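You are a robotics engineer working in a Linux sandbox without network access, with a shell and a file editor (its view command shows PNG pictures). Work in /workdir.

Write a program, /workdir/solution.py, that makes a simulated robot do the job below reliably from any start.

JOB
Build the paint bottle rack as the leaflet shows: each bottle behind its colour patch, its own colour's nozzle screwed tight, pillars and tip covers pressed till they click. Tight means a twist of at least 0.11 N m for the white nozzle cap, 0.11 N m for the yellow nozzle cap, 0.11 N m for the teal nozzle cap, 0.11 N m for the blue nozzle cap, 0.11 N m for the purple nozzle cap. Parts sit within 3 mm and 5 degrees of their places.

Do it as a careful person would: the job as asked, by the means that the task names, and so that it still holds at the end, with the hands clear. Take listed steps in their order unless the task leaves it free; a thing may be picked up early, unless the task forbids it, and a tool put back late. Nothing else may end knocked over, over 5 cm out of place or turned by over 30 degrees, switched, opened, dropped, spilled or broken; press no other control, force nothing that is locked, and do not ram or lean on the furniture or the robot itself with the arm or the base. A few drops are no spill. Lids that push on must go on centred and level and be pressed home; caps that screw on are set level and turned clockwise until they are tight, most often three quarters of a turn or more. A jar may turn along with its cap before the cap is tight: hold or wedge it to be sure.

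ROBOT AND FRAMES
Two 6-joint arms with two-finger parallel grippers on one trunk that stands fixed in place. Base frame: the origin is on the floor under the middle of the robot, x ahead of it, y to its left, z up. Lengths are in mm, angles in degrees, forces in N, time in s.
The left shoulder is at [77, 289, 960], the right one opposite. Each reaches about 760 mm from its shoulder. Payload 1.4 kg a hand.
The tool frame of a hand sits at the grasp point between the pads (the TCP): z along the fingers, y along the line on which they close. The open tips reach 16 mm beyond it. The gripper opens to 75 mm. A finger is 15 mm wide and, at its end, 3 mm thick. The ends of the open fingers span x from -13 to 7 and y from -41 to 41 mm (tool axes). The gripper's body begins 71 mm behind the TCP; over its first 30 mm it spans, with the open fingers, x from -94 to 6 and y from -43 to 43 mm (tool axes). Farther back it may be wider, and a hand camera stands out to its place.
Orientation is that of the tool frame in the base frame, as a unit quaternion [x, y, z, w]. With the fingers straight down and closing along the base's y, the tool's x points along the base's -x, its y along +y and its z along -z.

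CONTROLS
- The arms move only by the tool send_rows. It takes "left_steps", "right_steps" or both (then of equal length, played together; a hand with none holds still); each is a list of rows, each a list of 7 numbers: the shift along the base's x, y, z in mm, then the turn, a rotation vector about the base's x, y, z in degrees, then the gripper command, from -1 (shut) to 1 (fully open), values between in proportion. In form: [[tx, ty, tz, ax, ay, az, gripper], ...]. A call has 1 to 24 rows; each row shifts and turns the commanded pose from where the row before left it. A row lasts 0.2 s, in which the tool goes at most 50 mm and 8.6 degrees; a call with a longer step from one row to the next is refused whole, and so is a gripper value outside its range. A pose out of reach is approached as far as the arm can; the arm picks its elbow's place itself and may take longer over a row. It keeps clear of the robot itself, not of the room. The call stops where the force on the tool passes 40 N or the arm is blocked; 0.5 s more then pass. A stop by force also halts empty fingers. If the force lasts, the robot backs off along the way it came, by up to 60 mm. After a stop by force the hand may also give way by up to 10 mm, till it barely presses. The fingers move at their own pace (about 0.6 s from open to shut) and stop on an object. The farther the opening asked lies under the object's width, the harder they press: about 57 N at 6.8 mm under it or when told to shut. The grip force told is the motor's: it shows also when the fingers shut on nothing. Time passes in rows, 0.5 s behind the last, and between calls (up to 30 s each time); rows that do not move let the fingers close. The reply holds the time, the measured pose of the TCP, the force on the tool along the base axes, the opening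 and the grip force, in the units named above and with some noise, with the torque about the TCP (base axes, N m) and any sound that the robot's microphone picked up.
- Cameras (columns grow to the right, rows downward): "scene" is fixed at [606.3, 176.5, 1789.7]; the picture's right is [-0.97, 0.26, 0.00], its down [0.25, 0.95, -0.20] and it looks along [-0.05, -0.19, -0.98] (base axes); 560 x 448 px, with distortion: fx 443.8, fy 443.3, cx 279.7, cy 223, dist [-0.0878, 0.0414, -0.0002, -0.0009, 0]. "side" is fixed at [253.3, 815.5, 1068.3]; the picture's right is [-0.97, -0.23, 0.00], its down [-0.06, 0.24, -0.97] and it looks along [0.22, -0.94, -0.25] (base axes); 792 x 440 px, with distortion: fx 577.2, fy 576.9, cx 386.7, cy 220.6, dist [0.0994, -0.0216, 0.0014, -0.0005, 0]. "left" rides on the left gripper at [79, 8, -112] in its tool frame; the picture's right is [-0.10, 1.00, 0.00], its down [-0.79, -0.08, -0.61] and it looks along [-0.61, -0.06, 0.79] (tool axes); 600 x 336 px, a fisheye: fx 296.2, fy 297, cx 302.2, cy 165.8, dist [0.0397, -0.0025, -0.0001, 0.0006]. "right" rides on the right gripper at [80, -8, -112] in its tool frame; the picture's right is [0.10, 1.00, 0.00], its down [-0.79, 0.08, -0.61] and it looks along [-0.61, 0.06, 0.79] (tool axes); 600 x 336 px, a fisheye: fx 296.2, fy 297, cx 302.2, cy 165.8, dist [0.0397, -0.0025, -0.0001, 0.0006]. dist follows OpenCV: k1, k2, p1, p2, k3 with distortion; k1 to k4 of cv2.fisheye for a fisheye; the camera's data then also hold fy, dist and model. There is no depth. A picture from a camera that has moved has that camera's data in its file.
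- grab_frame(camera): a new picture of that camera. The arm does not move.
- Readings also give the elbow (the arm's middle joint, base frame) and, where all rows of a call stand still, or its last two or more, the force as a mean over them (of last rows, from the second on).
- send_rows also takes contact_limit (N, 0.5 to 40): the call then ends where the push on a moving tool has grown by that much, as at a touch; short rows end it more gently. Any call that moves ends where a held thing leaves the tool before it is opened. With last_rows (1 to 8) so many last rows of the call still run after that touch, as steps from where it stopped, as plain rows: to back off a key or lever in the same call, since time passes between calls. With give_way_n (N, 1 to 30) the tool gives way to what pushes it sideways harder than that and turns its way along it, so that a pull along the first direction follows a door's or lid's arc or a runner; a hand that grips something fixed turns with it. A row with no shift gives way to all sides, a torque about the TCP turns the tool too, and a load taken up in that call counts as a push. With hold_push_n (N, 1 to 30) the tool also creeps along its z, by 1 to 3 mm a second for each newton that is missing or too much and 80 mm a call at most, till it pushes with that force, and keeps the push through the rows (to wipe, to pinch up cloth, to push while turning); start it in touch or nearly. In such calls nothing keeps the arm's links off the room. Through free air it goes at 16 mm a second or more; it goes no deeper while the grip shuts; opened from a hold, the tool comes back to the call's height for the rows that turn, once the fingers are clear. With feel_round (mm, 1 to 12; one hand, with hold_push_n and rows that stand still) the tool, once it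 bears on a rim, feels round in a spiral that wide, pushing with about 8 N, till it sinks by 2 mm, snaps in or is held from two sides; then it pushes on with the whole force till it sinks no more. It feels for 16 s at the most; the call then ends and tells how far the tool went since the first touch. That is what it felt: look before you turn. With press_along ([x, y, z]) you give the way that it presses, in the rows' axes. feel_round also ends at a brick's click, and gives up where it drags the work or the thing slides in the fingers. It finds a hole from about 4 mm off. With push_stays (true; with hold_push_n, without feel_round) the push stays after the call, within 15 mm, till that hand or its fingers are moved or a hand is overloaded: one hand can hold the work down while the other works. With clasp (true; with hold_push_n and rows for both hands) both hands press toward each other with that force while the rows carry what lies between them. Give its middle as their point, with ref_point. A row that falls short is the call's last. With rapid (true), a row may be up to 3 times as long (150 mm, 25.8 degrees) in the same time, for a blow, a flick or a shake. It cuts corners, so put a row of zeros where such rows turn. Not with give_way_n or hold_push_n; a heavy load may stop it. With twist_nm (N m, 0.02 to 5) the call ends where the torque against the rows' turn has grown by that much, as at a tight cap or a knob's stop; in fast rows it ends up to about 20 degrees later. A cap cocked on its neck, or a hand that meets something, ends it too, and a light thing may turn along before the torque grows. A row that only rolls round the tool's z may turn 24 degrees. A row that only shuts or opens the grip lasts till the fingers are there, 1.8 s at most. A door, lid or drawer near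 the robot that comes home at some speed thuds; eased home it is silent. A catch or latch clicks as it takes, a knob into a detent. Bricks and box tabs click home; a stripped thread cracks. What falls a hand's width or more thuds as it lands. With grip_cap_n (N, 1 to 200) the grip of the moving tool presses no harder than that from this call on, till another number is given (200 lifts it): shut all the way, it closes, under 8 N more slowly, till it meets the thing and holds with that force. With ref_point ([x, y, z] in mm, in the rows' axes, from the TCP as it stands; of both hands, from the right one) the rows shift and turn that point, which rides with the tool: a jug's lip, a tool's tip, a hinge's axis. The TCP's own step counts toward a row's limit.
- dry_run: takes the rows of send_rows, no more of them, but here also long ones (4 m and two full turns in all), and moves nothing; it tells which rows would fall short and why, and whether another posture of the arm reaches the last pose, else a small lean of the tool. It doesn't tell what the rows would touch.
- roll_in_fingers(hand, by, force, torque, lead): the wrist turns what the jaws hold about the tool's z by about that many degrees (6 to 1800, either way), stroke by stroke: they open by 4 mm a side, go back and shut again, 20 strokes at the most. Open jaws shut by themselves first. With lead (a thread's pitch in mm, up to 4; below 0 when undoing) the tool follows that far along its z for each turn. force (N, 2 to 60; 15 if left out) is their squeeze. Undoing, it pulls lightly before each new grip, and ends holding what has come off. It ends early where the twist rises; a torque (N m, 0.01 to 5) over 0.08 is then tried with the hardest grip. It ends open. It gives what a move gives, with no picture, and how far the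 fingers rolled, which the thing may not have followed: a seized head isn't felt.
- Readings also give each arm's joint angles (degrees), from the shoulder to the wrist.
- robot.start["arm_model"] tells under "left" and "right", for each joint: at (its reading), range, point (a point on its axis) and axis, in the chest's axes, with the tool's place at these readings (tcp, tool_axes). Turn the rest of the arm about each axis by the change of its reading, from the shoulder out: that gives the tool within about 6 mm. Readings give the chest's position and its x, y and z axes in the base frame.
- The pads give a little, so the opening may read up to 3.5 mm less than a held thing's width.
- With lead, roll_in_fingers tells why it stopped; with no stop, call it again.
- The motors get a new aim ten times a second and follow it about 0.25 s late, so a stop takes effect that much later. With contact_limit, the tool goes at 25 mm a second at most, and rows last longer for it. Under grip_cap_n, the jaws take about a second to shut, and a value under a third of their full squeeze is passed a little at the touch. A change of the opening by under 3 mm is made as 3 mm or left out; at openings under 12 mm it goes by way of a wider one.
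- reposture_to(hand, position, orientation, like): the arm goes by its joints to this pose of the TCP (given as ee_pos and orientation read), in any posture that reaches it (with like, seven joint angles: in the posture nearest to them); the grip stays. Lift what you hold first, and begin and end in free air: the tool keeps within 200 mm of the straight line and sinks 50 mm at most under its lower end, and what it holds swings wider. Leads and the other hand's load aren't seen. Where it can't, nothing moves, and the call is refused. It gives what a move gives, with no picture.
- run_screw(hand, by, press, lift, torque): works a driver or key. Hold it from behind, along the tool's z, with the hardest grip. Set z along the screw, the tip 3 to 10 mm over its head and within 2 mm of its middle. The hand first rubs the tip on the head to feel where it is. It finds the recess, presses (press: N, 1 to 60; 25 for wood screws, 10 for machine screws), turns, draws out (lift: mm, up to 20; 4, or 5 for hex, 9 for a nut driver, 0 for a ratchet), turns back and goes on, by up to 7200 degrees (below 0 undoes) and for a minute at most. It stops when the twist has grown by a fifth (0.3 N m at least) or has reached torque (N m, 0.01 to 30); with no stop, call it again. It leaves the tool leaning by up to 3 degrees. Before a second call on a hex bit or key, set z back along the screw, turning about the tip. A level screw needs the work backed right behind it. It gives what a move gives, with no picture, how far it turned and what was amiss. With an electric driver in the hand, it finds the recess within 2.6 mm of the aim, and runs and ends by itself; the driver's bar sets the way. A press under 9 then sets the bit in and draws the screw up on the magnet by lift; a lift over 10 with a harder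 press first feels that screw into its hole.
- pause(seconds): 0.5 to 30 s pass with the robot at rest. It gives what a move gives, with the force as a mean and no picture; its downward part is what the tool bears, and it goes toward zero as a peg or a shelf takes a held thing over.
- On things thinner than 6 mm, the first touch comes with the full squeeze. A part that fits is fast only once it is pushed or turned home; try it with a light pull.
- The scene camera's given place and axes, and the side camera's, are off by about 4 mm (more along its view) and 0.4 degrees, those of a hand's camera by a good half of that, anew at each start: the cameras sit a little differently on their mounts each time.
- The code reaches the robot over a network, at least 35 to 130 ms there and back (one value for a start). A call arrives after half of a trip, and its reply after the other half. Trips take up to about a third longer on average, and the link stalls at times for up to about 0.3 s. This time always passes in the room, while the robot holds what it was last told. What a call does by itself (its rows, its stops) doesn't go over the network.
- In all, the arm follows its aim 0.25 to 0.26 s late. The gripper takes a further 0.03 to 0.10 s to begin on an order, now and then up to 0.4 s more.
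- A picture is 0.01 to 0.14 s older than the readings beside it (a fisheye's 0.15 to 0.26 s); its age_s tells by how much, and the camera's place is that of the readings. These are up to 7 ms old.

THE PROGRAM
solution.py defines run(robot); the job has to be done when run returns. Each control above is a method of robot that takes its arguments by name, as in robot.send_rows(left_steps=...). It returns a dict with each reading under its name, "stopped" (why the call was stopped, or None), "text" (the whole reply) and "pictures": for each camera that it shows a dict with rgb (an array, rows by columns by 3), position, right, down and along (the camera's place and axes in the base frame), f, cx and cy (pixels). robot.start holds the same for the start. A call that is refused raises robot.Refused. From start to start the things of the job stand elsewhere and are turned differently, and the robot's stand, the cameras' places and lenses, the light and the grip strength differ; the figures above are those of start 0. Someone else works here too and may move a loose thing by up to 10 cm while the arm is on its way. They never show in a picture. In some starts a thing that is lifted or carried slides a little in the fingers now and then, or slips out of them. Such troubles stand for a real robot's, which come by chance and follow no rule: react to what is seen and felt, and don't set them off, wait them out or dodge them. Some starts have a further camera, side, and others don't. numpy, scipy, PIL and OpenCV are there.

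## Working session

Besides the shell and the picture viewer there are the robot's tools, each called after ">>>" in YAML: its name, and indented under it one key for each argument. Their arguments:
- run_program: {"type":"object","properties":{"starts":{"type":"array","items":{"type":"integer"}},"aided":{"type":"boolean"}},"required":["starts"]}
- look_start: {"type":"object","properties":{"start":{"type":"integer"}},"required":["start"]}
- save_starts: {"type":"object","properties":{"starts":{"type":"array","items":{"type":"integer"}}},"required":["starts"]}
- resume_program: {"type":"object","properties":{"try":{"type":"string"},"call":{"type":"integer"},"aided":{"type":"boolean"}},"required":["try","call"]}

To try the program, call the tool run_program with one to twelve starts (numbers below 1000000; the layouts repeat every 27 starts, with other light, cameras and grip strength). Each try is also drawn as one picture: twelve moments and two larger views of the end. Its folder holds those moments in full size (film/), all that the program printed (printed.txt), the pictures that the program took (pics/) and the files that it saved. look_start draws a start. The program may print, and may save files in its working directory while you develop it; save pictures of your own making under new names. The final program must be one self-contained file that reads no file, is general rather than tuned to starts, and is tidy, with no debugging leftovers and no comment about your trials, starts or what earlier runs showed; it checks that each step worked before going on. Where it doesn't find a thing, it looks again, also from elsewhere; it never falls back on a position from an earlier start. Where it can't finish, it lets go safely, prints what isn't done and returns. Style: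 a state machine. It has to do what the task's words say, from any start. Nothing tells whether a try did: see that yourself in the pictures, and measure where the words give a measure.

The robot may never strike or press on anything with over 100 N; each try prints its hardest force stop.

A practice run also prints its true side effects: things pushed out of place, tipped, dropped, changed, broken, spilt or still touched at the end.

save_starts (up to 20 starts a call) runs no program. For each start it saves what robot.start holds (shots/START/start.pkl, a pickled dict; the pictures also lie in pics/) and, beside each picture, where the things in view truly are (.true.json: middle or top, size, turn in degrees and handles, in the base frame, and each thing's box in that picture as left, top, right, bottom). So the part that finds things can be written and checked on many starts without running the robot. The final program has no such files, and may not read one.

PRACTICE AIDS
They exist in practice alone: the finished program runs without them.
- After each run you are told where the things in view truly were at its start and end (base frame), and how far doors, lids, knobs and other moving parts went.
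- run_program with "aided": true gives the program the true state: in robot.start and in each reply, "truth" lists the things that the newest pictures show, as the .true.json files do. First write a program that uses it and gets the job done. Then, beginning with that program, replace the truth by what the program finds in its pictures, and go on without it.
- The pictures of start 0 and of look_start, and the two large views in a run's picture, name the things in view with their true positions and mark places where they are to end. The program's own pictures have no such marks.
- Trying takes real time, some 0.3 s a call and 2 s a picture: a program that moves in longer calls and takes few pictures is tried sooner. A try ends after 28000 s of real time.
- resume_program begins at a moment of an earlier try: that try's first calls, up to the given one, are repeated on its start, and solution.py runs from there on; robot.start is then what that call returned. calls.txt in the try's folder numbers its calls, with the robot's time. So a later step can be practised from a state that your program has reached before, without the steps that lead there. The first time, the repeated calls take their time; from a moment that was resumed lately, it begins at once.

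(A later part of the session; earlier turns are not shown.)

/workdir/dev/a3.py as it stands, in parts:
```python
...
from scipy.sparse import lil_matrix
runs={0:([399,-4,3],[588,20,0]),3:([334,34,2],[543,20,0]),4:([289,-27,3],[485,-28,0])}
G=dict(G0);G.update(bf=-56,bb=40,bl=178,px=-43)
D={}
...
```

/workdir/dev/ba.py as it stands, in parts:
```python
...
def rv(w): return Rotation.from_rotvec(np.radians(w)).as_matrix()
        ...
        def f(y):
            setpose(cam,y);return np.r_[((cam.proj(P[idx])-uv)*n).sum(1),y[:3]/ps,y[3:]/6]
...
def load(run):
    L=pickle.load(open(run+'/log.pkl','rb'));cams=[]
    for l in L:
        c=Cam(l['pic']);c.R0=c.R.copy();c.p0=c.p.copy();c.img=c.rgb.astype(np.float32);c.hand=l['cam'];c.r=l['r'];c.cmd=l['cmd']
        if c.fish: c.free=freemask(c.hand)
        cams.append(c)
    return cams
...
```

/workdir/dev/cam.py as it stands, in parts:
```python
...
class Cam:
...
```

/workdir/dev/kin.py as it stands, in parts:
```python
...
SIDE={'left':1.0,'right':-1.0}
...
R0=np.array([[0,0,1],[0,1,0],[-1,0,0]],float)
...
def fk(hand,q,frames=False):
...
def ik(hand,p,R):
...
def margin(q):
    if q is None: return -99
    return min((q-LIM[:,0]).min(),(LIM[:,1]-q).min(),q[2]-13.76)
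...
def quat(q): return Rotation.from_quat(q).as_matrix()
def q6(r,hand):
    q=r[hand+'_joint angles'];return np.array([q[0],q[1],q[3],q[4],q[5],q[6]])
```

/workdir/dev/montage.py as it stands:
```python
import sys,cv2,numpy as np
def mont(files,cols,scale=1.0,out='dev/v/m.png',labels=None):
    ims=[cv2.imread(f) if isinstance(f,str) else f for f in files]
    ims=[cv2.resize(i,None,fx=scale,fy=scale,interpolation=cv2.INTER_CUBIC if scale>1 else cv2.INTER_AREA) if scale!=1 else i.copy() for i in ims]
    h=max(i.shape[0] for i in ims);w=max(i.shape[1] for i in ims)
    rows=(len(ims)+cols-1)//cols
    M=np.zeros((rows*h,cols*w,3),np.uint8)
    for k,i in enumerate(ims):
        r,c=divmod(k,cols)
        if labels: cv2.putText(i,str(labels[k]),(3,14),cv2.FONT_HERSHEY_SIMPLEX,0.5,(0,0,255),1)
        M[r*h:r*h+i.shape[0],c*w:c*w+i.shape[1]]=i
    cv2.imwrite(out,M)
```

View /workdir/dev/v/m1.png

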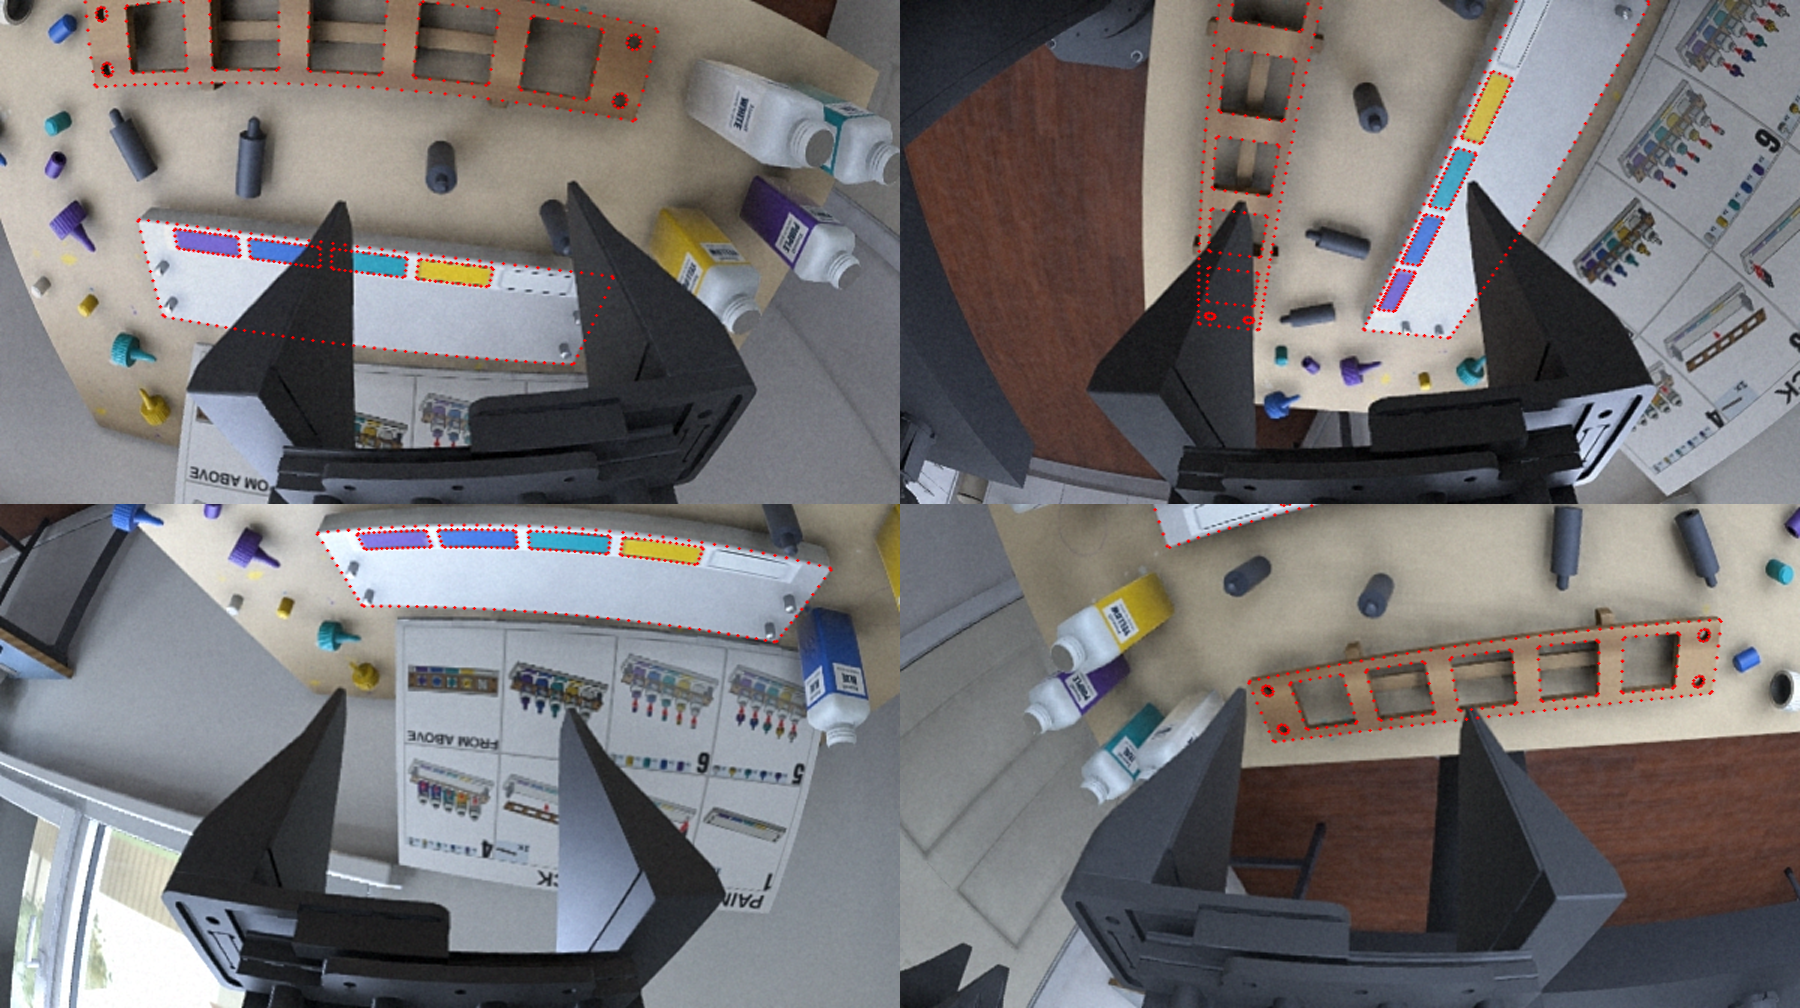

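```bash
cd /workdir/dev; sed -i 's/G.update(bf=-56,bb=40,bl=178,px=-43)/G.update(bf=-55.3,bb=40,bl=177.6,px=-42.4,bz=743.5,pw=8.5,sq=21.3,hr=4.5)/; s/\[588,20,0\]/[589.6,21.3,.35]/; s/\[543,20,0\]/[539.6,20.7,.2]/; s/\[485,-28,0\]/[488.5,-31,-.5]/' a3.py; python3 a3.py | head -16 | tail -8
cat > a4.py <<'E'
from ba import *
G,D=pickle.load(open('ba.pkl','rb'))
MOUNT={}
def pose_to_q(hand,c):
    # joint angles from the camera's read pose
    return q6(c['r'],hand)
def grav(hand,q):
    F,p,R=fk(hand,q,True);s=SIDE[hand]
    ax=[-s*np.array([0,0,1.]),F[1][1][:,1],F[2][1][:,1],F[3][1][:,1],s*F[4][1][:,2],-s*F[5][1][:,0]]
    com=[F[0][0],(F[1][0]+F[2][0])/2,(F[2][0]+F[3][0])/2,(F[3][0]+F[4][0])/2,F[4][0]+F[4][1]@[30,0,0],F[5][0]+F[5][1]@[90,0,0]]
    m=[0,1.4,1.0,.45,.4,.7];tau=np.zeros(6)
    for j in range(6):
        for k in range(j,6): tau[j]+=ax[j]@np.cross(com[k]-F[j][0],[0,0,-9.81*m[k]])/1000
    return tau
out={}
for s in D:
  for hand in('left','right'):
    cs=[c for c in D[s][2] if c['hand']==hand and c['n']>110 and c['med']<.25 and np.sqrt(np.diag(c['C']))[:3].max()<.8]
    for c in cs:
        p=np.array(c['r'][hand+'_ee_pos']);q=q6(c['r'],hand);pp,R=fk(hand,q);c['q']=q;c['tau']=grav(hand,q)
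        c['mp']=R.T@(c['p0']-pp);c['mR']=R.T@c['R0']
        c['p']=c['p0']+c['x'][:3];c['R']=rv(c['x'][3:])@c['R0']
        c['dq']=q-ik(hand,*c['cmd'])
    mp=np.mean([c['mp'] for c in cs],0);mR=Rotation.from_matrix([c['mR'] for c in cs]).mean().as_matrix()
    if s==0: print(mp,np.round(mR*1000))
    for c in cs:
        p=c['p0']-c['R0']@mR.T@mp;c['q']=ik(hand,p,c['R0']@mR.T)
    def res(x,mode,raw=False):
        E=[]
        for c in cs:
            q=c['q']+x[:6]
            if mode>0: q=q+x[12:18]*c['tau']
            if mode>1: q=q+x[18:24]*np.tanh(c['dq']/.2)
            if mode>2: q=q+x[24:30]*np.sin(np.radians(c['q']))+x[30:36]*np.cos(np.radians(c['q']))
            p,R=fk(hand,q);pc=p+R@(mp+x[6:9]);Rc=R@rv(x[9:12])@mR
            e=np.r_[c['p']-pc,Rotation.from_matrix(c['R']@Rc.T).as_rotvec(degrees=True)]
            if raw: E.append(np.r_[c['p']+c['R']@mR.T@(-mp)-(pc+Rc@mR.T@(-mp)),e[3:]])
            else: E.append(np.linalg.cholesky(np.linalg.inv(c['C']+np.diag([.2]*3+[.04]*3)**2)).T@e)
        return np.array(E) if raw else np.r_[np.concatenate(E),x/3]
    for mode in range(4):
        r=least_squares(res,np.zeros(36),args=(mode,),loss='soft_l1');E=res(r.x,mode,True)
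        print(s,hand,len(cs),mode,'rms',np.sqrt((E**2).mean(0)),'med',np.median(abs(E),0))
        if mode==2: print(r.x[:24].reshape(4,6))
    out[s,hand]=(cs,mp,mR)
pickle.dump(out,open('ba2.pkl','wb'))
E
python3 a4.py
```

```text
{'dl': 174.08, 'dw': 28.91, 'sq': 21.34, 'pitch': 60.0, 'bz': 743.03, 'px': -42.38, 'pl': 26.06, 'pw': 8.52, 'ppitch': 60.16, 'bl': 177.49, 'bf': -55.29, 'bb': 40.11, 'py': 0.0, 'hy': 161.05, 'hx': 18.04, 'hr': 4.55}
0 [589.46  21.37   0.36] 0.11129692230099425 209.5
3 [539.39  20.74   0.19] 0.11977631084772841 205.0
4 [488.99 -31.54  -0.5 ] 0.1262058990241307 188.5
{'dl': 174.1, 'dw': 28.9, 'sq': 21.35, 'pitch': 60.0, 'bz': 743.02, 'px': -42.38, 'pl': 26.08, 'pw': 8.52, 'ppitch': 60.2, 'bl': 177.49, 'bf': -55.28, 'bb': 40.12, 'py': 0.0, 'hy': 161.06, 'hx': 18.04, 'hr': 4.55}
0 [589.46  21.39   0.36] 0.11094105662266389 210.0
3 [539.39  20.75   0.19] 0.11683485353846233 204.5
4 [489.02 -31.58  -0.5 ] 0.12474187933574077 189.5
[  79.56    7.83 -112.5 ] [[ -97. -787. -609.]
 [ 995.  -76.  -59.]
 [   0. -612.  791.]]
0 left 41 0 rms [3.67 4.02 4.2  0.41 0.8  0.22] med [1.16 2.5  2.54 0.14 0.23 0.14]
0 left 41 1 rms [3.02 3.6  3.11 0.56 0.71 0.26] med [0.94 2.3  1.15 0.29 0.17 0.17]
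0 left 41 2 rms [2.98 3.54 3.16 0.58 0.72 0.21] med [0.82 2.52 1.14 0.31 0.22 0.15]
[[-1.44  4.37 -5.42  5.11  0.26 -1.57]
 [-0.96  0.34  0.83  0.41 -0.05  0.54]
 [-0.   -0.15  0.36  0.51 -1.15  0.  ]
 [ 0.13  0.06  0.06  0.03 -0.06  0.14]]
0 left 41 3 rms [2.95 2.46 3.27 0.54 0.73 0.31] med [0.72 1.39 0.82 0.27 0.18 0.17]
[  79.75   -7.13 -112.9 ] [[  98. -787. -609.]
 [ 995.   77.   60.]
 [  -0. -612.  791.]]Traceback (most recent call last):
  File "/workdir/dev/a4.py", line 41, in <module>
    r=least_squares(res,np.zeros(36),args=(mode,),loss='soft_l1');E=res(r.x,mode,True)
    return func(*args, **kwargs)
    vector_fun = VectorFunction(
        fun_wrapped,
    ...<6 lines>...
        workers=workers
    )
    self._update_fun()
    ~~~~~~~~~~~~~~~~^^
    self.f = self.fun_wrapped(xp_copy(self.x))
             ~~~~~~~~~~~~~~~~^^^^^^^^^^^^^^^^^
    return np.atleast_1d(self.fun(x))
                         ~~~~~~~~^^^
    return self.f(x, *self.args, **self.kwargs)
           ~~~~~~^^^^^^^^^^^^^^^^^^^^^^^^^^^^^^
  File "/workdir/dev/a4.py", line 31, in res
    q=c['q']+x[:6]
      ~~~~~~^~~~~~
TypeError: unsupported operand type(s) for +: 'NoneType' and 'float'
```

```bash
cd /workdir/dev; python3 -c "import matplotlib; print(matplotlib.__version__)"; pip list 2>/dev/null | head -40; cat > a5.py <<'E'
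from ba import *
import glob
for hand in('left','right'):
    A=[];B=[]
    for s in range(27):
        d=pickle.load(open(f'../shots/{s}/start.pkl','rb'));c=Cam(d['pictures'][hand]);m=d['arm_model'][hand]
        R=np.array(m['tool_axes']).T;p=np.array(m['tcp'])+[0,0,960]
        A.append(R.T@(c.p-p));B.append(R.T@c.R)
    print(hand,np.mean(A,0),np.std(A,0));print(np.round(np.mean(B,0)*1e4),np.std(B,0).max())
G,D=pickle.load(open('ba.pkl','rb'))
for s in D:
  for hand in('left','right'):
    cs=[c for c in D[s][2] if c['hand']==hand]
    A=[]
    for c in cs:
        pp,R=fk(hand,q6(c['r'],hand));A.append(np.r_[R.T@(c['p0']-pp),pp-c['r'][hand+'_ee_pos']])
    print(s,hand,np.mean(A,0),np.std(A,0),abs(A-np.mean(A,0)).max(0))
E
python3 a5.py
```

```text
left [  79.59    7.89 -112.39] [0.26 0.24 0.11]
[[ -972. -7873. -6089.]
 [ 9953.  -768.  -597.]
 [    2. -6118.  7910.]] 0.0008235024735047153
right [  79.63   -7.43 -112.79] [0.85 0.74 0.16]
[[  977. -7872. -6089.]
 [ 9952.   773.   596.]
 [    2. -6118.  7910.]] 0.0008535667500534658
0 left [  79.58    7.85 -112.48   -0.01   -0.      0.  ] [0.3  0.32 0.26 0.23 0.29 0.27] [0.75 1.   0.92 0.6  0.6  0.78]
0 right [  79.74   -7.04 -112.88   -0.04    0.07   -0.04] [0.85 0.64 0.52 0.2  0.21 0.3 ] [1.53 1.39 1.26 0.57 0.46 0.82]
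3 left [  79.46    7.52 -112.14    0.03   -0.     -0.02] [0.32 0.36 0.24 0.23 0.22 0.24] [0.8  0.97 0.69 0.57 0.53 0.62]
3 right [  78.88   -8.18 -112.49   -0.03   -0.01    0.  ] [0.66 0.6  0.36 0.21 0.23 0.29] [1.97 1.13 0.9  0.43 0.54 0.67]
4 left [  79.17    7.56 -112.22   -0.04   -0.06   -0.02] [0.29 0.49 0.35 0.25 0.2  0.23] [0.66 1.96 1.76 0.69 0.52 0.51]
4 right [  78.59   -7.52 -112.47    0.06    0.      0.01] [0.59 0.87 0.41 0.22 0.24 0.28] [1.28 1.77 0.87 0.65 0.47 0.63]Traceback (most recent call last):
  File "<string>", line 1, in <module>
    import matplotlib; print(matplotlib.__version__)
    ^^^^^^^^^^^^^^^^^
ModuleNotFoundError: No module named 'matplotlib'
```

```bash
cd /workdir/dev; cat > a5.py <<'E'
from ba import *
G,D=pickle.load(open('ba.pkl','rb'))
for s,hand in((0,'right'),(0,'left')):
    mR=np.array([[-972*SIDE[hand],-7873,-6089],[9953,-770*SIDE[hand],-597*SIDE[hand]],[0,-6118,7910]])/1e4
    cs=[c for c in D[s][2] if c['hand']==hand and c['n']>110 and c['med']<.25 and np.sqrt(np.diag(c['C']))[:3].max()<.8]
    for c in cs[:24]:
        q=q6(c['r'],hand);pp,R=fk(hand,q);Rq=quat(c['r'][hand+'_orientation']);pe=np.array(c['r'][hand+'_ee_pos'])
        Rt=rv(c['x'][3:])@c['R0']@mR.T;pt=c['p0']+c['x'][:3]-Rt@[79.5,7.7*SIDE[hand],-112.4]
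        qt=ik(hand,pt,Rt)
        print(q.round(0),Rq.T@(c['p0']-pe),Rotation.from_matrix(Rq.T@c['R0']@mR.T).as_rotvec(degrees=True),(pt-pe).round(1),None if qt is None else (qt-q).round(1))
E
python3 a5.py
```

```text
[ 29.  22.  96.  47.  94. -10.] [  79.67   -6.7  -112.87] [-0.04 -0.01 -0.02] [-0.5 -1.1  0.6] [-0.4 -1.   1.2 -1.  -1.4 -3.1]
[ 45.  48.  63.  44. 107.  33.] [  79.8    -6.6  -112.93] [-0.01 -0.07  0.  ] [-3.  -2.  -1.2] [-0.1 -1.2  2.3 -1.6 -1.3 -3.1]
[ 44.  44.  61.  60. 126.  55.] [  79.38   -7.23 -113.78] [-0.01  0.1  -0.  ] [-4.4 -0.1 -2.5] [ 0.1 -1.3  2.6 -2.  -1.3 -3. ]
[ 37.  20. 113.   6. 100.  24.] [  79.68   -6.69 -112.88] [-0.08 -0.05 -0.07] [-3.9 -2.8 -0.4] [-0.2 -1.2  1.9 -1.5 -1.5 -3.3]
[17. 50. 60. 76. 80. 65.] [  80.96   -8.21 -112.57] [-0.03  0.07  0.04] [-1.9 -0.4  2.1] [-0.2 -1.4  2.2 -1.9 -1.2 -3. ]
[40. 31. 92. 42. 88. 30.] [  80.06   -6.59 -112.75] [-0.05 -0.02 -0.05] [-2.9 -2.1 -0. ] [-0.1 -1.   1.7 -1.2 -1.1 -2.9]
[ 38.  21. 104.  44. 105. 104.] [  80.12   -7.85 -113.35] [-0.04  0.1  -0.07] [-6.1  0.8 -0.5] [ 0.2 -1.1  1.8 -1.5 -1.  -2.8]
[33. 21. 99. 23. 76. -2.] [  79.04   -6.12 -112.64] [-0.02  0.03 -0.05] [-2.3 -1.7  0. ] [-0.2 -0.8  1.4 -0.7 -1.3 -3.3]
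[33. 22. 99. 37. 89. 88.] [  81.31   -7.87 -112.91] [-0.01 -0.02 -0.02] [-5.1 -1.6  0.7] [-0.2 -1.3  1.9 -1.5 -1.1 -3. ]
[36. 48. 52. 58. 92. 68.] [  80.59   -7.11 -113.32] [-0.05  0.11 -0.05] [-3.4 -2.1  0.6] [-0.2 -1.8  3.1 -2.2 -1.2 -3. ]
[ 40.  22. 116.  16.  96.  86.] [  80.62   -7.55 -113.28] [-0.04  0.02  0.01] [-5.8 -2.  -0.3] [-0.2 -1.   1.8 -1.6 -1.1 -3.1]
[ 39.  38.  79.  68.  91. -27.] [  79.36   -6.15 -112.91] [-0.06 -0.03 -0.09] [ 0.8 -1.5 -0.9] [-0.5 -1.   1.5 -1.3 -1.1 -2.9]
[16. 35. 79. 69. 85. 44.] [  81.02   -7.27 -112.83] [ 0.09 -0.02 -0.09] [-1.4 -0.6  0.5] [-0.3 -1.2  1.8 -1.8 -1.1 -2.9]
[42. 47. 55. 72. 95.  8.] [  79.83   -6.65 -113.04] [-0.07  0.   -0.01] [-1.2 -1.  -0.3] [-0.1 -1.2  2.2 -1.5 -1.2 -2.8]
[ 38.  12. 118.  27.  93. -28.] [  78.53   -6.67 -112.8 ] [-0.06 -0.06 -0.01] [-0.8 -0.6  0.2] [-0.2 -0.9  1.2 -0.9 -1.2 -3.1]
[ 40.  33.  94.  41. 106.  84.] [  80.35   -7.47 -113.58] [ 0.    0.06 -0.04] [-4.6 -2.  -0.3] [-0.2 -1.1  2.  -1.7 -1.3 -3. ]
[31. 39. 76. 67. 81. 54.] [  81.02   -7.34 -112.77] [-0.   -0.01 -0.02] [-3.4 -0.9  0.3] [-0.1 -1.2  2.  -1.7 -1.  -2.9]
[ 42.  48.  55.  61.  85. -92.] [  77.94   -8.04 -113.  ] [-0.01 -0.02 -0.14] [1.6 0.4 0.7] [-0.4 -1.   1.8 -1.4 -0.8 -2.8]
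[  42.   51.   56.   64.   85. -117.] [  78.32   -8.47 -113.11] [-0.05 -0.04 -0.11] [-1.2  3.6  0.8] [ 0.  -1.1  2.1 -1.7 -0.7 -2.7]
[  42.   51.   48.   73.   85. -117.] [  78.11   -8.51 -112.82] [-0.04 -0.1  -0.05] [-1.3  4.   0.6] [ 0.  -1.3  2.3 -1.9 -0.7 -2.7]
[ 38.  65.  29.  75.  79. -87.] [  78.1    -7.9  -112.63] [-0.01 -0.11 -0.1 ] [1.9 3.5 1.1] [-0.1 -0.8  1.7 -1.4 -0.8 -3.1]
[ 41.  67.  19.  79.  80. -93.] [  78.23   -7.86 -112.77] [ 0.07 -0.04 -0.1 ] [2.  1.7 0.9] [-0.3 -2.3  4.6 -2.8 -1.  -2.4]
[ 21.  40.  63.  86.  74. -82.] [  78.21   -6.8  -112.34] [-0.06  0.02  0.02] [ 4.3  1.  -0.9] [-0.5 -0.4  0.6 -1.  -0.8 -3.1]
[  30.   36.   81.   65.   96. -117.] [  78.29   -7.75 -113.18] [ 0.03  0.01 -0.02] [1.1 2.1 0. ] [-0.4 -0.7  0.9 -1.1 -1.  -2.7]
[ 41.   5. 125.  14. 106.  20.] [  79.51    7.7  -112.77] [-0.08  0.   -0.07] [  3.3  14.9 -12.9] [-2.   3.1 -2.2  3.6 -0.5 -2.7]
[ 41.  37.  75.  44.  94. -60.] [  79.66    7.65 -112.55] [ 0.09 -0.03 -0.04] [  4.   18.  -10.3] [-1.7  3.2 -4.2  6.1  0.  -2.1]
[ 46.   6. 119.  19. 112.  24.] [  79.9     7.79 -112.78] [ 0.01  0.06 -0.05] [  4.5  16.5 -14.5] [-2.2  2.9 -1.7  3.2 -0.5 -2.9]
[50. 32. 88. 29. 93. 25.] [  79.36    7.99 -112.62] [ 0.02 -0.    0.02] [  7.4  20.1 -13. ] [-1.9  2.8 -3.3  5.8  0.4 -2.6]
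[ 47.  37.  88.  35. 126.  48.] [  79.71    8.09 -112.5 ] [-0.03  0.05 -0.08] [ 4.6 16.5 -8.5] [-1.6  2.8 -3.3  4.6  0.2 -3. ]
[ 30.  28.  93.  30.  80. -15.] [  79.49    7.68 -112.42] [ 0.04  0.02 -0.09] [-0.6 12.1 -9.5] [-1.1  3.2 -4.1  6.2  0.2 -1.7]
[29. 53. 52. 75. 88. 45.] [  79.81    8.36 -112.3 ] [ 0.07 -0.04 -0.11] [-1.6 12.5 -1.1] [-1.   5.1 -8.7  8.3  0.5 -1.6]
[ 24.  19. 115.  -3.  83. -16.] [  79.3     7.73 -112.67] [-0.13  0.06 -0.06] [  0.9   8.5 -17.6] [-0.9  3.4 -3.5  5.2 -0.3 -1.4]
[ 39.  24.  98.  43. 128.  63.] [  79.56    7.91 -112.37] [-0.15 -0.   -0.04] [ 3.3 15.6 -6.1] [-1.7  2.9 -3.4  4.4  0.2 -2.7]
[ 17.  51.  62.  38.  65. -26.] [  79.46    7.53 -112.45] [-0.02  0.03 -0.01] [ -3.3   9.2 -10.2] [-0.8  4.5 -7.5  8.4  0.1 -1.3]
[ 58.  24. 103.  18. 125.  29.] [  79.39    8.04 -112.22] [-0.03  0.04 -0.04] [  8.9  17.  -14.5] [-1.9  2.5 -1.6  2.9 -0.2 -3.5]
[24. 39. 73. 76. 97. 18.] [  79.85    8.05 -111.92] [ 0.04 -0.05 -0.06] [16.8  0.7 17.6] [ -0.8   3.7 -10.3   6.6   0.3  -1.3]
[ 12.  33.  82.  37.  60. -52.] [  79.55    7.9  -112.5 ] [ 0.07 -0.05 -0.05] [-3.   5.5 -9. ] [-0.5  3.6 -5.3  6.9 -0.  -0.9]
[ 25.   6. 116.  21. 103.  22.] [  79.56    8.23 -112.  ] [-0.02 -0.08  0.01] [  0.4  11.3 -14.2] [-1.6  3.4 -2.7  3.9 -0.7 -2. ]
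[ 50.  36.  75.  40.  99. -24.] [  79.5     7.48 -112.46] [0.04 0.04 0.02] [  5.9  19.7 -10.9] [-1.8  2.5 -2.8  5.3  0.  -2.5]
[ 44.  32.  93.  44.  93. -71.] [  79.36    7.34 -112.67] [-0.01  0.03 -0.11] [ 3.2 17.2 -6.1] [-1.8  2.8 -3.5  5.8  0.3 -2.4]
[ 24.  49.  55.  70. 105.  38.] [  79.69    8.33 -112.73] [-0.    0.08  0.05] [-3.2 12.2 -2.6] [-1.1  5.  -7.9  7.8  0.1 -1.4]
[ 42.  36.  73.  62. 120.  61.] [  79.04    8.05 -112.48] [-0.09  0.11 -0.01] [ 1.8 15.  -5.3] [-1.4  3.5 -4.4  5.5  0.4 -2.4]
[ 57.  27.  94.  27. 121.  45.] [  79.36    8.33 -112.49] [-0.03  0.12 -0.03] [  8.3  18.7 -16.4] [-1.9  2.7 -1.9  3.6  0.1 -3.1]
[ 36.  37.  71.  60.  92. -31.] [  79.66    7.93 -112.82] [ 0.02 -0.04 -0.06] [-0.1 14.3 -3.6] [-1.1  3.4 -4.7  6.2  0.5 -1.8]
[ 25.  48.  64.  61. 101.  85.] [  79.39    8.12 -112.52] [ 0.    0.02 -0.07] [-1.8 13.3 -5.5] [-1.2  4.6 -7.3  7.6  0.5 -1.6]
[ 31.   2. 122.  23. 109.  35.] [  79.23    8.14 -112.57] [-0.05  0.11  0.01] [  0.5  13.6 -12.3] [-1.9  3.2 -2.2  3.4 -0.6 -2.3]
[ 35.  52.  56.  53.  85. -20.] [  79.76    7.67 -112.53] [ 0.08 -0.05 -0.11] [ 1.  18.  -7.5] [-1.4  4.3 -7.   7.8  0.4 -1.8]
[ 41.  33.  88.  32. 110.  25.] [  79.93    7.9  -112.21] [ 0.05 -0.07 -0.02] [  3.4  17.7 -10.3] [-1.8  3.1 -3.6  5.3 -0.1 -2.5]
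```

```bash
cd /workdir/dev; cat > a6.py <<'E'
from ba import *
G,D=pickle.load(open('ba.pkl','rb'))
def grav(hand,q):
    F,p,R=fk(hand,q,True);s=SIDE[hand]
    ax=[-s*np.array([0,0,1.]),F[1][1][:,1],F[2][1][:,1],F[3][1][:,1],s*F[4][1][:,2],-s*F[5][1][:,0]]
    com=[F[0][0],(F[1][0]+F[2][0])/2,(F[2][0]+F[3][0])/2,(F[3][0]+F[4][0])/2,F[4][0]+F[4][1]@[30,0,0],F[5][0]+F[5][1]@[90,0,0]]
    m=[0,1.4,1.0,.45,.4,.7];tau=np.zeros(6)
    for j in range(6):
        for k in range(j,6): tau[j]+=ax[j]@np.cross(com[k]-F[j][0],[0,0,-9.81*m[k]])/1000
    return tau
RV=lambda w:Rotation.from_rotvec(np.radians(w)).as_matrix()
def chain(hand,Q,L):
    s=SIDE[hand];n=len(Q)
    off=[[60,300*s,960],[20,0,0],[0,0,264],[245,0,60],[74,0,0],[0,0,0],[166.3,0,-44]]
    ax=np.array([[0,0,-s],[0,1,0],[0,1,0],[0,1,0],[0,0,s],[-s,0,0]]);z=[0,0,90,0,90,0]
    p=np.zeros((n,3));R=np.tile(np.eye(3),(n,1,1))
    for j in range(7):
        p=p+R@(np.array(off[j])+L[j,:3]);R=R@RV(L[j,3:])
        if j<6: R=R@RV((Q[:,j]-z[j])[:,None]*ax[j])
    return p,R@R0
for s in D:
  for hand in('left','right'):
    sg=SIDE[hand]
    mR=np.array([[-975*sg,-7873,-6089],[9953,-770*sg,-597*sg],[0,-6118,7910]])/1e4;mR=Rotation.from_matrix(mR).as_matrix();mp=np.array([79.5,7.7*sg,-112.4])
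    cs=[c for c in D[s][2] if c['hand']==hand and c['n']>110 and c['med']<.2 and np.sqrt(np.diag(c['C']))[:3].max()<.8]
    Q=np.array([q6(c['r'],hand) for c in cs]);TAU=np.array([grav(hand,q) for q in Q]);DQ=Q-np.array([ik(hand,*c['cmd']) for c in cs])
    Pc=np.array([c['p0']+c['x'][:3] for c in cs]);Rc=np.array([rv(c['x'][3:])@c['R0'] for c in cs])
    Wt=np.array([np.linalg.cholesky(np.linalg.inv(c['C']+np.diag([.3]*3+[.06]*3)**2)).T for c in cs])
    def res(x,mode,raw=False):
        L=x[:42].reshape(7,6).copy()
        if 'L' not in mode: L[1:6]=0
        if 'B' not in mode: L[0]=0
        y=x[42:].reshape(-1,6);q=Q+y[0]
        if 'g' in mode: q=q+y[1]*TAU
        if 'b' in mode: q=q+y[2]*np.tanh(DQ/.2)
        if 'h' in mode: q=q+y[3]*np.sin(np.radians(Q))+y[4]*np.cos(np.radians(Q))
        if 's' in mode: q=q+y[5]*np.tanh(TAU/.1)
        if 'k' in mode: q=q+y[6]*(Q-Q.mean(0))/50
        p,R=chain(hand,q,L);pc=p+R@mp;Rm=R@mR
        w=Rotation.from_matrix(Rc@Rm.transpose(0,2,1)).as_rotvec(degrees=True)
        if raw: return np.c_[Pc-Rc@mR.T@mp-p,w]
        return np.r_[np.einsum('nij,nj->ni',Wt,np.c_[Pc-pc,w]).ravel(),x/3]
    for mode in ['','B','Bg','BL','BLg','BLgb','BLgh','BLgs','BLgk','BLgbhs']:
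        r=least_squares(res,np.zeros(42+42),args=(mode,),loss='soft_l1');E=res(r.x,mode,True)
        print(s,hand,len(cs),'%-8s'%mode,'cost %.0f'%r.cost,'med',np.median(abs(E),0),'p90',np.percentile(abs(E),90,0))
        if mode=='BLgb' and s==0: print(r.x.reshape(-1,6)[:10])
E
python3 a6.py
```

```text
0 left 41          cost 1142 med [1.24 2.72 2.5  0.16 0.19 0.13] p90 [3.36 5.7  5.3  0.64 0.58 0.36]
0 left 41 B        cost 464 med [0.45 0.82 0.47 0.1  0.07 0.12] p90 [1.41 1.99 1.24 0.31 0.25 0.28]
0 left 41 Bg       cost 419 med [0.45 0.83 0.43 0.09 0.07 0.1 ] p90 [1.43 1.74 1.28 0.17 0.18 0.28]
0 left 41 BL       cost 425 med [0.53 0.81 0.5  0.06 0.1  0.12] p90 [1.24 1.61 1.11 0.22 0.24 0.27]
0 left 41 BLg      cost 396 med [0.55 0.86 0.44 0.07 0.07 0.1 ] p90 [1.2  1.6  1.01 0.14 0.16 0.26]
0 left 41 BLgb     cost 358 med [0.39 0.61 0.27 0.07 0.07 0.09] p90 [1.22 1.4  0.97 0.16 0.19 0.19]
[[15.69  0.25 -3.39 -0.14 -1.64  0.03]
 [ 4.95  0.06 -3.7  -0.43  0.29  0.  ]
 [ 0.05  0.08 -2.05 -0.23  0.08  0.21]
 [-1.3   0.09  0.13  0.05  2.38  0.1 ]
 [-3.4   0.09 -1.11  0.24  0.55  0.03]
 [ 0.88 -0.68 -1.13  0.19 -0.01  0.04]
 [ 0.88 -0.24  0.41  0.38 -0.14 -0.07]
 [-0.03  0.29  0.08  2.38  0.04 -0.19]
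 [ 0.    0.07 -0.06  0.42  0.66 -0.  ]
 [ 0.13  0.07 -0.01 -0.    0.02  0.06]]
0 left 41 BLgh     cost 369 med [0.42 0.67 0.35 0.06 0.05 0.1 ] p90 [1.38 1.55 1.05 0.16 0.17 0.24]
0 left 41 BLgs     cost 387 med [0.48 0.84 0.47 0.08 0.07 0.09] p90 [1.21 1.66 1.07 0.15 0.16 0.25]
0 left 41 BLgk     cost 378 med [0.47 0.75 0.36 0.07 0.07 0.09] p90 [1.17 1.47 1.06 0.16 0.19 0.23]
0 left 41 BLgbhs   cost 324 med [0.45 0.58 0.24 0.05 0.05 0.07] p90 [1.26 1.39 1.13 0.13 0.16 0.22]
0 right 37          cost 333 med [0.71 0.52 0.64 0.07 0.14 0.19] p90 [1.56 1.64 1.2  0.27 0.33 0.45]
0 right 37 B        cost 219 med [0.56 0.58 0.31 0.07 0.1  0.1 ] p90 [1.12 1.38 0.81 0.17 0.28 0.27]
0 right 37 Bg       cost 185 med [0.52 0.57 0.32 0.07 0.07 0.08] p90 [1.14 1.25 0.69 0.17 0.17 0.32]
0 right 37 BL       cost 196 med [0.47 0.64 0.36 0.07 0.09 0.08] p90 [0.9  1.26 0.7  0.25 0.24 0.28]
0 right 37 BLg      cost 170 med [0.39 0.58 0.3  0.05 0.05 0.07] p90 [0.9  1.28 0.73 0.17 0.19 0.3 ]
0 right 37 BLgb     cost 153 med [0.4  0.58 0.25 0.05 0.06 0.07] p90 [0.91 1.39 0.65 0.17 0.15 0.27]
[[ 0.32 -1.51 -0.39 -0.12 -0.51 -0.09]
 [-0.67  0.12 -0.4  -0.18 -0.16 -0.13]
 [-0.09  0.12 -0.12 -0.11  0.26  0.13]
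 [-0.31  0.12 -0.23 -0.07 -0.37  0.  ]
 [ 0.19  0.12  0.09  0.2  -0.26  0.53]
 [-0.33  0.54  0.09 -1.24 -0.07  0.53]
 [-0.32 -0.95 -1.05 -0.46  0.08  0.19]
 [-0.09 -0.15  0.26 -0.38 -0.53 -1.24]
 [ 0.    0.02  0.03  0.39  0.42 -0.  ]
 [ 0.07  0.04  0.03  0.05  0.06  0.03]]
0 right 37 BLgh     cost 166 med [0.41 0.57 0.28 0.06 0.06 0.09] p90 [0.87 1.3  0.7  0.18 0.2  0.28]
0 right 37 BLgs     cost 166 med [0.36 0.62 0.31 0.05 0.06 0.07] p90 [1.   1.41 0.74 0.13 0.17 0.29]
0 right 37 BLgk     cost 167 med [0.38 0.54 0.28 0.05 0.06 0.07] p90 [0.93 1.33 0.7  0.18 0.2  0.27]
0 right 37 BLgbhs   cost 133 med [0.4  0.46 0.24 0.05 0.08 0.06] p90 [0.92 1.33 0.63 0.14 0.17 0.23]
3 left 30          cost 1064 med [3.75 2.64 1.77 0.44 0.4  0.28] p90 [6.36 7.61 7.74 0.99 0.73 0.58]
3 left 30 B        cost 270 med [0.55 0.73 0.36 0.1  0.12 0.17] p90 [1.58 1.65 0.99 0.22 0.32 0.4 ]
3 left 30 Bg       cost 234 med [0.48 0.75 0.45 0.06 0.06 0.16] p90 [1.63 1.33 0.99 0.26 0.24 0.32]
3 left 30 BL       cost 251 med [0.54 0.58 0.39 0.11 0.1  0.15] p90 [1.27 1.5  1.13 0.21 0.31 0.41]
3 left 30 BLg      cost 221 med [0.51 0.48 0.4  0.06 0.07 0.13] p90 [1.27 1.5  1.   0.2  0.28 0.39]
3 left 30 BLgb     cost 202 med [0.43 0.37 0.41 0.05 0.06 0.1 ] p90 [1.17 1.3  1.13 0.19 0.25 0.27]
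3 left 30 BLgh     cost 197 med [0.44 0.63 0.35 0.05 0.07 0.06] p90 [1.29 1.41 1.06 0.26 0.16 0.37]
3 left 30 BLgs     cost 221 med [0.51 0.49 0.37 0.06 0.08 0.13] p90 [1.28 1.6  0.98 0.2  0.26 0.39]
3 left 30 BLgk     cost 205 med [0.44 0.66 0.46 0.04 0.08 0.08] p90 [1.46 1.22 1.04 0.19 0.26 0.43]
3 left 30 BLgbhs   cost 165 med [0.32 0.48 0.33 0.05 0.05 0.07] p90 [1.2  1.59 1.24 0.23 0.18 0.23]
3 right 40          cost 449 med [0.51 0.92 0.75 0.11 0.2  0.14] p90 [1.54 2.61 1.86 0.37 0.35 0.33]
3 right 40 B        cost 269 med [0.52 0.61 0.26 0.1  0.15 0.14] p90 [1.15 1.51 0.71 0.28 0.35 0.26]
3 right 40 Bg       cost 219 med [0.57 0.43 0.28 0.08 0.09 0.13] p90 [1.06 1.3  0.77 0.21 0.21 0.27]
3 right 40 BL       cost 235 med [0.47 0.43 0.21 0.09 0.15 0.08] p90 [1.13 1.18 0.81 0.26 0.37 0.22]
3 right 40 BLg      cost 195 med [0.52 0.39 0.24 0.08 0.12 0.09] p90 [1.09 1.27 0.7  0.18 0.24 0.21]
3 right 40 BLgb     cost 140 med [0.37 0.3  0.26 0.06 0.1  0.08] p90 [0.89 0.83 0.61 0.15 0.18 0.19]
3 right 40 BLgh     cost 183 med [0.54 0.41 0.29 0.06 0.08 0.09] p90 [1.14 1.38 0.61 0.17 0.2  0.21]
3 right 40 BLgs     cost 192 med [0.54 0.41 0.24 0.07 0.1  0.09] p90 [1.16 1.36 0.71 0.16 0.23 0.21]
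3 right 40 BLgk     cost 188 med [0.57 0.47 0.28 0.08 0.09 0.09] p90 [1.17 1.17 0.73 0.17 0.22 0.21]
3 right 40 BLgbhs   cost 124 med [0.4  0.26 0.25 0.05 0.07 0.06] p90 [0.83 0.87 0.59 0.12 0.15 0.15]
4 left 21          cost 348 med [1.15 1.52 1.69 0.11 0.12 0.23] p90 [3.6  3.43 4.12 0.22 0.32 0.43]
4 left 21 B        cost 91 med [0.53 0.26 0.28 0.05 0.06 0.09] p90 [0.99 0.93 0.81 0.13 0.22 0.17]
4 left 21 Bg       cost 75 med [0.44 0.4  0.23 0.04 0.05 0.09] p90 [1.15 0.87 0.68 0.1  0.15 0.19]
4 left 21 BL       cost 70 med [0.31 0.24 0.22 0.07 0.06 0.09] p90 [0.95 0.74 0.61 0.16 0.12 0.15]
4 left 21 BLg      cost 60 med [0.33 0.27 0.23 0.03 0.04 0.07] p90 [0.98 0.83 0.56 0.1  0.13 0.12]
4 left 21 BLgb     cost 49 med [0.28 0.2  0.16 0.03 0.06 0.06] p90 [0.79 0.62 0.53 0.08 0.12 0.11]
4 left 21 BLgh     cost 52 med [0.32 0.21 0.15 0.03 0.05 0.04] p90 [0.61 0.89 0.43 0.08 0.12 0.09]
4 left 21 BLgs     cost 58 med [0.29 0.29 0.2  0.02 0.04 0.07] p90 [1.01 0.62 0.56 0.1  0.14 0.11]
4 left 21 BLgk     cost 56 med [0.31 0.21 0.2  0.03 0.05 0.04] p90 [0.75 0.82 0.6  0.1  0.13 0.15]
4 left 21 BLgbhs   cost 36 med [0.29 0.18 0.1  0.04 0.06 0.03] p90 [0.72 0.6  0.43 0.09 0.09 0.05]
4 right 44          cost 693 med [0.71 1.53 1.51 0.13 0.19 0.13] p90 [1.91 4.51 3.35 0.38 0.38 0.37]
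4 right 44 B        cost 296 med [0.43 0.93 0.34 0.11 0.1  0.14] p90 [1.2  1.6  1.13 0.25 0.32 0.31]
4 right 44 Bg       cost 253 med [0.47 0.7  0.3  0.07 0.07 0.15] p90 [1.26 1.49 1.04 0.18 0.19 0.29]
4 right 44 BL       cost 261 med [0.4  0.57 0.4  0.11 0.1  0.11] p90 [1.22 1.35 1.06 0.26 0.36 0.23]
4 right 44 BLg      cost 230 med [0.42 0.58 0.29 0.08 0.08 0.1 ] p90 [1.05 1.46 1.01 0.19 0.2  0.23]
4 right 44 BLgb     cost 122 med [0.26 0.39 0.24 0.06 0.05 0.04] p90 [0.73 0.97 0.64 0.12 0.17 0.14]
4 right 44 BLgh     cost 202 med [0.4  0.47 0.28 0.07 0.09 0.08] p90 [1.17 1.29 1.1  0.19 0.17 0.23]
4 right 44 BLgs     cost 223 med [0.5  0.51 0.28 0.07 0.07 0.11] p90 [1.09 1.4  1.01 0.19 0.2  0.23]
4 right 44 BLgk     cost 212 med [0.49 0.53 0.29 0.08 0.07 0.08] p90 [1.04 1.45 1.04 0.2  0.18 0.2 ]
4 right 44 BLgbhs   cost 111 med [0.25 0.34 0.26 0.05 0.05 0.04] p90 [0.74 0.93 0.6  0.13 0.15 0.11]
```

```bash
cd /workdir/dev; cat > a7.py <<'E'
from ba import *
G,D=pickle.load(open('ba.pkl','rb'))
def jac(hand,q):
    F,p,R=fk(hand,q,True);s=SIDE[hand]
    ax=[-s*np.array([0,0,1.]),F[1][1][:,1],F[2][1][:,1],F[3][1][:,1],s*F[4][1][:,2],-s*F[5][1][:,0]]
    return np.array([np.r_[np.cross(a,p-f[0])/1000,a] for a,f in zip(ax,F)]).T
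for s in D:
  for hand in('left','right'):
    cs=[c for c in D[s][2] if c['hand']==hand and not c['r']['stopped']]
    T=[];DQ=[];Q=[]
    for c in cs:
        q=q6(c['r'],hand);qc=ik(hand,*c['cmd'])
        if margin(qc)<9: continue
        T.append(jac(hand,q).T@np.r_[c['r'][hand+'_mean force'],c['r'][hand+'_moment']]);DQ.append(q-qc);Q.append(q)
    T=np.array(T);DQ=np.array(DQ)
    print(s,hand)
    for j in range(6):
        A=np.c_[DQ[:,j],np.ones(len(DQ))];x=np.linalg.lstsq(A,T[:,j],rcond=None)[0]
        print('  j',j,'Nm/deg %.3f off %.2f'%tuple(x),'res %.2f'%np.std(T[:,j]-A@x),'dq pct',np.percentile(DQ[:,j],[0,10,25,50,75,90,100]))
E
python3 a7.py
```

```text
0 left
  j 0 Nm/deg 0.132 off 0.05 res 0.50 dq pct [-1.38 -1.13 -0.93 -0.56 -0.21  0.02  0.25]
  j 1 Nm/deg -0.171 off -0.48 res 0.83 dq pct [-3.09 -2.45 -1.86 -1.04  0.19  1.24  1.77]
  j 2 Nm/deg 0.712 off -0.16 res 1.43 dq pct [-3.92 -1.92 -1.   -0.3   0.33  1.03  2.79]
  j 3 Nm/deg -0.528 off 0.06 res 1.24 dq pct [-2.31 -1.01 -0.35  0.4   1.06  1.54  4.04]
  j 4 Nm/deg 0.005 off -0.01 res 0.14 dq pct [-2.   -0.83 -0.59 -0.02  0.63  1.24  2.22]
  j 5 Nm/deg 0.175 off 0.10 res 0.18 dq pct [-2.16 -1.21 -0.95 -0.51  0.11  0.57  0.81]Traceback (most recent call last):
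  File "/workdir/dev/a7.py", line 14, in <module>
    T.append(jac(hand,q).T@np.r_[c['r'][hand+'_mean force'],c['r'][hand+'_moment']]);DQ.append(q-qc);Q.append(q)
                                 ~~~~~~^^^^^^^^^^^^^^^^^^^^
KeyError: 'right_mean force'
```

```bash
cd /workdir/dev; sed -i "s/c\['r'\]\[hand+'_mean force'\]/c['r'].get(hand+'_mean force',c['r'][hand+'_wrist_force'])/" a7.py; python3 a7.py | tail -35;  python3 - <<'E'
import pickle
G,D=pickle.load(open('/workdir/dev/ba.pkl','rb'))
print([k for k in D[0][2][60]['r']])
E
```

```text
0 right
  j 0 Nm/deg -0.012 off 0.12 res 0.51 dq pct [-18.19  -6.3   -0.66  -0.03   1.95  26.16  38.78]
  j 1 Nm/deg -0.011 off -0.30 res 0.91 dq pct [-48.2  -29.56  -6.5   -1.44   1.     1.86  20.15]
  j 2 Nm/deg 0.009 off -0.11 res 1.59 dq pct [-33.33 -14.87  -0.78   0.39  18.35  62.39  76.41]
  j 3 Nm/deg 0.001 off 0.12 res 1.21 dq pct [-114.18  -60.4    -9.81    0.59    2.06   15.62   44.7 ]
  j 4 Nm/deg 0.001 off -0.02 res 0.16 dq pct [-58.98 -37.49  -4.1   -1.19   1.06  35.22  54.23]
  j 5 Nm/deg 0.000 off 0.02 res 0.20 dq pct [-210.04  -78.59   -1.1    -0.      9.38   41.78  213.24]
3 left
  j 0 Nm/deg -0.001 off -0.06 res 0.45 dq pct [-75.23 -53.25 -38.48 -26.32  -0.35  -0.05   0.33]
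  j 1 Nm/deg -0.001 off -0.50 res 0.48 dq pct [-67.78 -36.12 -21.4   -0.84   6.1   14.3   41.27]
  j 2 Nm/deg -0.004 off -0.44 res 1.05 dq pct [-61.78 -19.95  -0.73  -0.21  34.66  61.42  95.4 ]
  j 3 Nm/deg 0.005 off -0.06 res 0.73 dq pct [-88.7  -62.7  -33.8    0.12   0.94  34.76  56.73]
  j 4 Nm/deg 0.002 off -0.02 res 0.20 dq pct [-75.17 -62.02 -36.   -16.56  -0.67   0.41   0.61]
  j 5 Nm/deg 0.000 off 0.05 res 0.15 dq pct [ -6.9   -1.02  -0.3   13.17  51.15  69.74 123.74]
3 right
  j 0 Nm/deg 0.241 off -0.04 res 0.28 dq pct [-0.15 -0.04  0.07  0.3   0.58  0.68  1.32]
  j 1 Nm/deg -0.191 off -0.34 res 0.86 dq pct [-3.61 -2.08 -1.5  -1.26 -0.77  0.71  2.26]
  j 2 Nm/deg 0.449 off 0.06 res 1.49 dq pct [-7.95 -0.85 -0.35  0.12  1.01  1.7   4.79]
  j 3 Nm/deg -0.702 off 0.46 res 1.05 dq pct [-2.52 -0.71 -0.49  0.34  0.85  1.25  1.77]
  j 4 Nm/deg 0.001 off -0.03 res 0.11 dq pct [-36.06  -0.76  -0.54  -0.21   0.54   0.96   1.08]
  j 5 Nm/deg -0.000 off -0.01 res 0.18 dq pct [-220.75   -0.13    0.03    0.9     1.19    1.41    1.57]
4 left
  j 0 Nm/deg 0.001 off -0.00 res 0.36 dq pct [-127.56  -83.57  -26.91  -10.43   -0.24    0.05    0.28]
  j 1 Nm/deg -0.004 off -0.43 res 0.54 dq pct [-105.41  -69.44  -47.95   -6.75   -0.73    1.2    19.24]
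  j 2 Nm/deg -0.001 off -0.28 res 1.14 dq pct [-30.24  -0.75  -0.33  19.9   50.13  64.33  80.73]
  j 3 Nm/deg 0.003 off -0.01 res 0.79 dq pct [-63.8  -32.94 -25.17   0.11   0.99  21.13  65.99]
  j 4 Nm/deg 0.002 off -0.00 res 0.17 dq pct [-77.83 -44.98 -20.47  -4.77   0.62   0.94  11.01]
  j 5 Nm/deg 0.000 off 0.03 res 0.15 dq pct [-28.78  -0.88   0.01   7.08  45.97  66.44  96.3 ]
4 right
  j 0 Nm/deg 0.624 off -0.06 res 0.25 dq pct [-0.53 -0.27 -0.15  0.12  0.34  0.6   0.77]
  j 1 Nm/deg -0.129 off -0.40 res 0.68 dq pct [-3.34 -1.84 -1.59 -1.13 -0.42  0.52  1.37]
  j 2 Nm/deg 1.222 off -0.61 res 1.03 dq pct [-1.01 -0.44 -0.17  0.09  0.8   1.15  4.12]
  j 3 Nm/deg -0.760 off 0.17 res 0.92 dq pct [-2.22 -0.7  -0.16  0.26  0.51  0.98  1.57]
  j 4 Nm/deg 0.022 off -0.01 res 0.16 dq pct [-1.12 -0.64 -0.53 -0.04  0.57  0.83  1.25]
  j 5 Nm/deg 0.070 off -0.03 res 0.14 dq pct [-0.76 -0.17 -0.05  0.54  0.94  1.1   1.62]
['stopped', 'time_s', 'left_ee_pos', 'left_orientation', 'left_wrist_force', 'left_mean force', 'left_moment', 'left_grip_width', 'left_finger_force', 'left_joint angles', 'left_elbow', 'right_ee_pos', 'right_orientation', 'right_wrist_force', 'right_mean force', 'right_moment', 'right_grip_width', 'right_finger_force', 'right_joint angles', 'right_elbow', "right joints allow a turn about the tool's z of", 'chest position', 'chest axes', 'stops so far', 'truth']
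```

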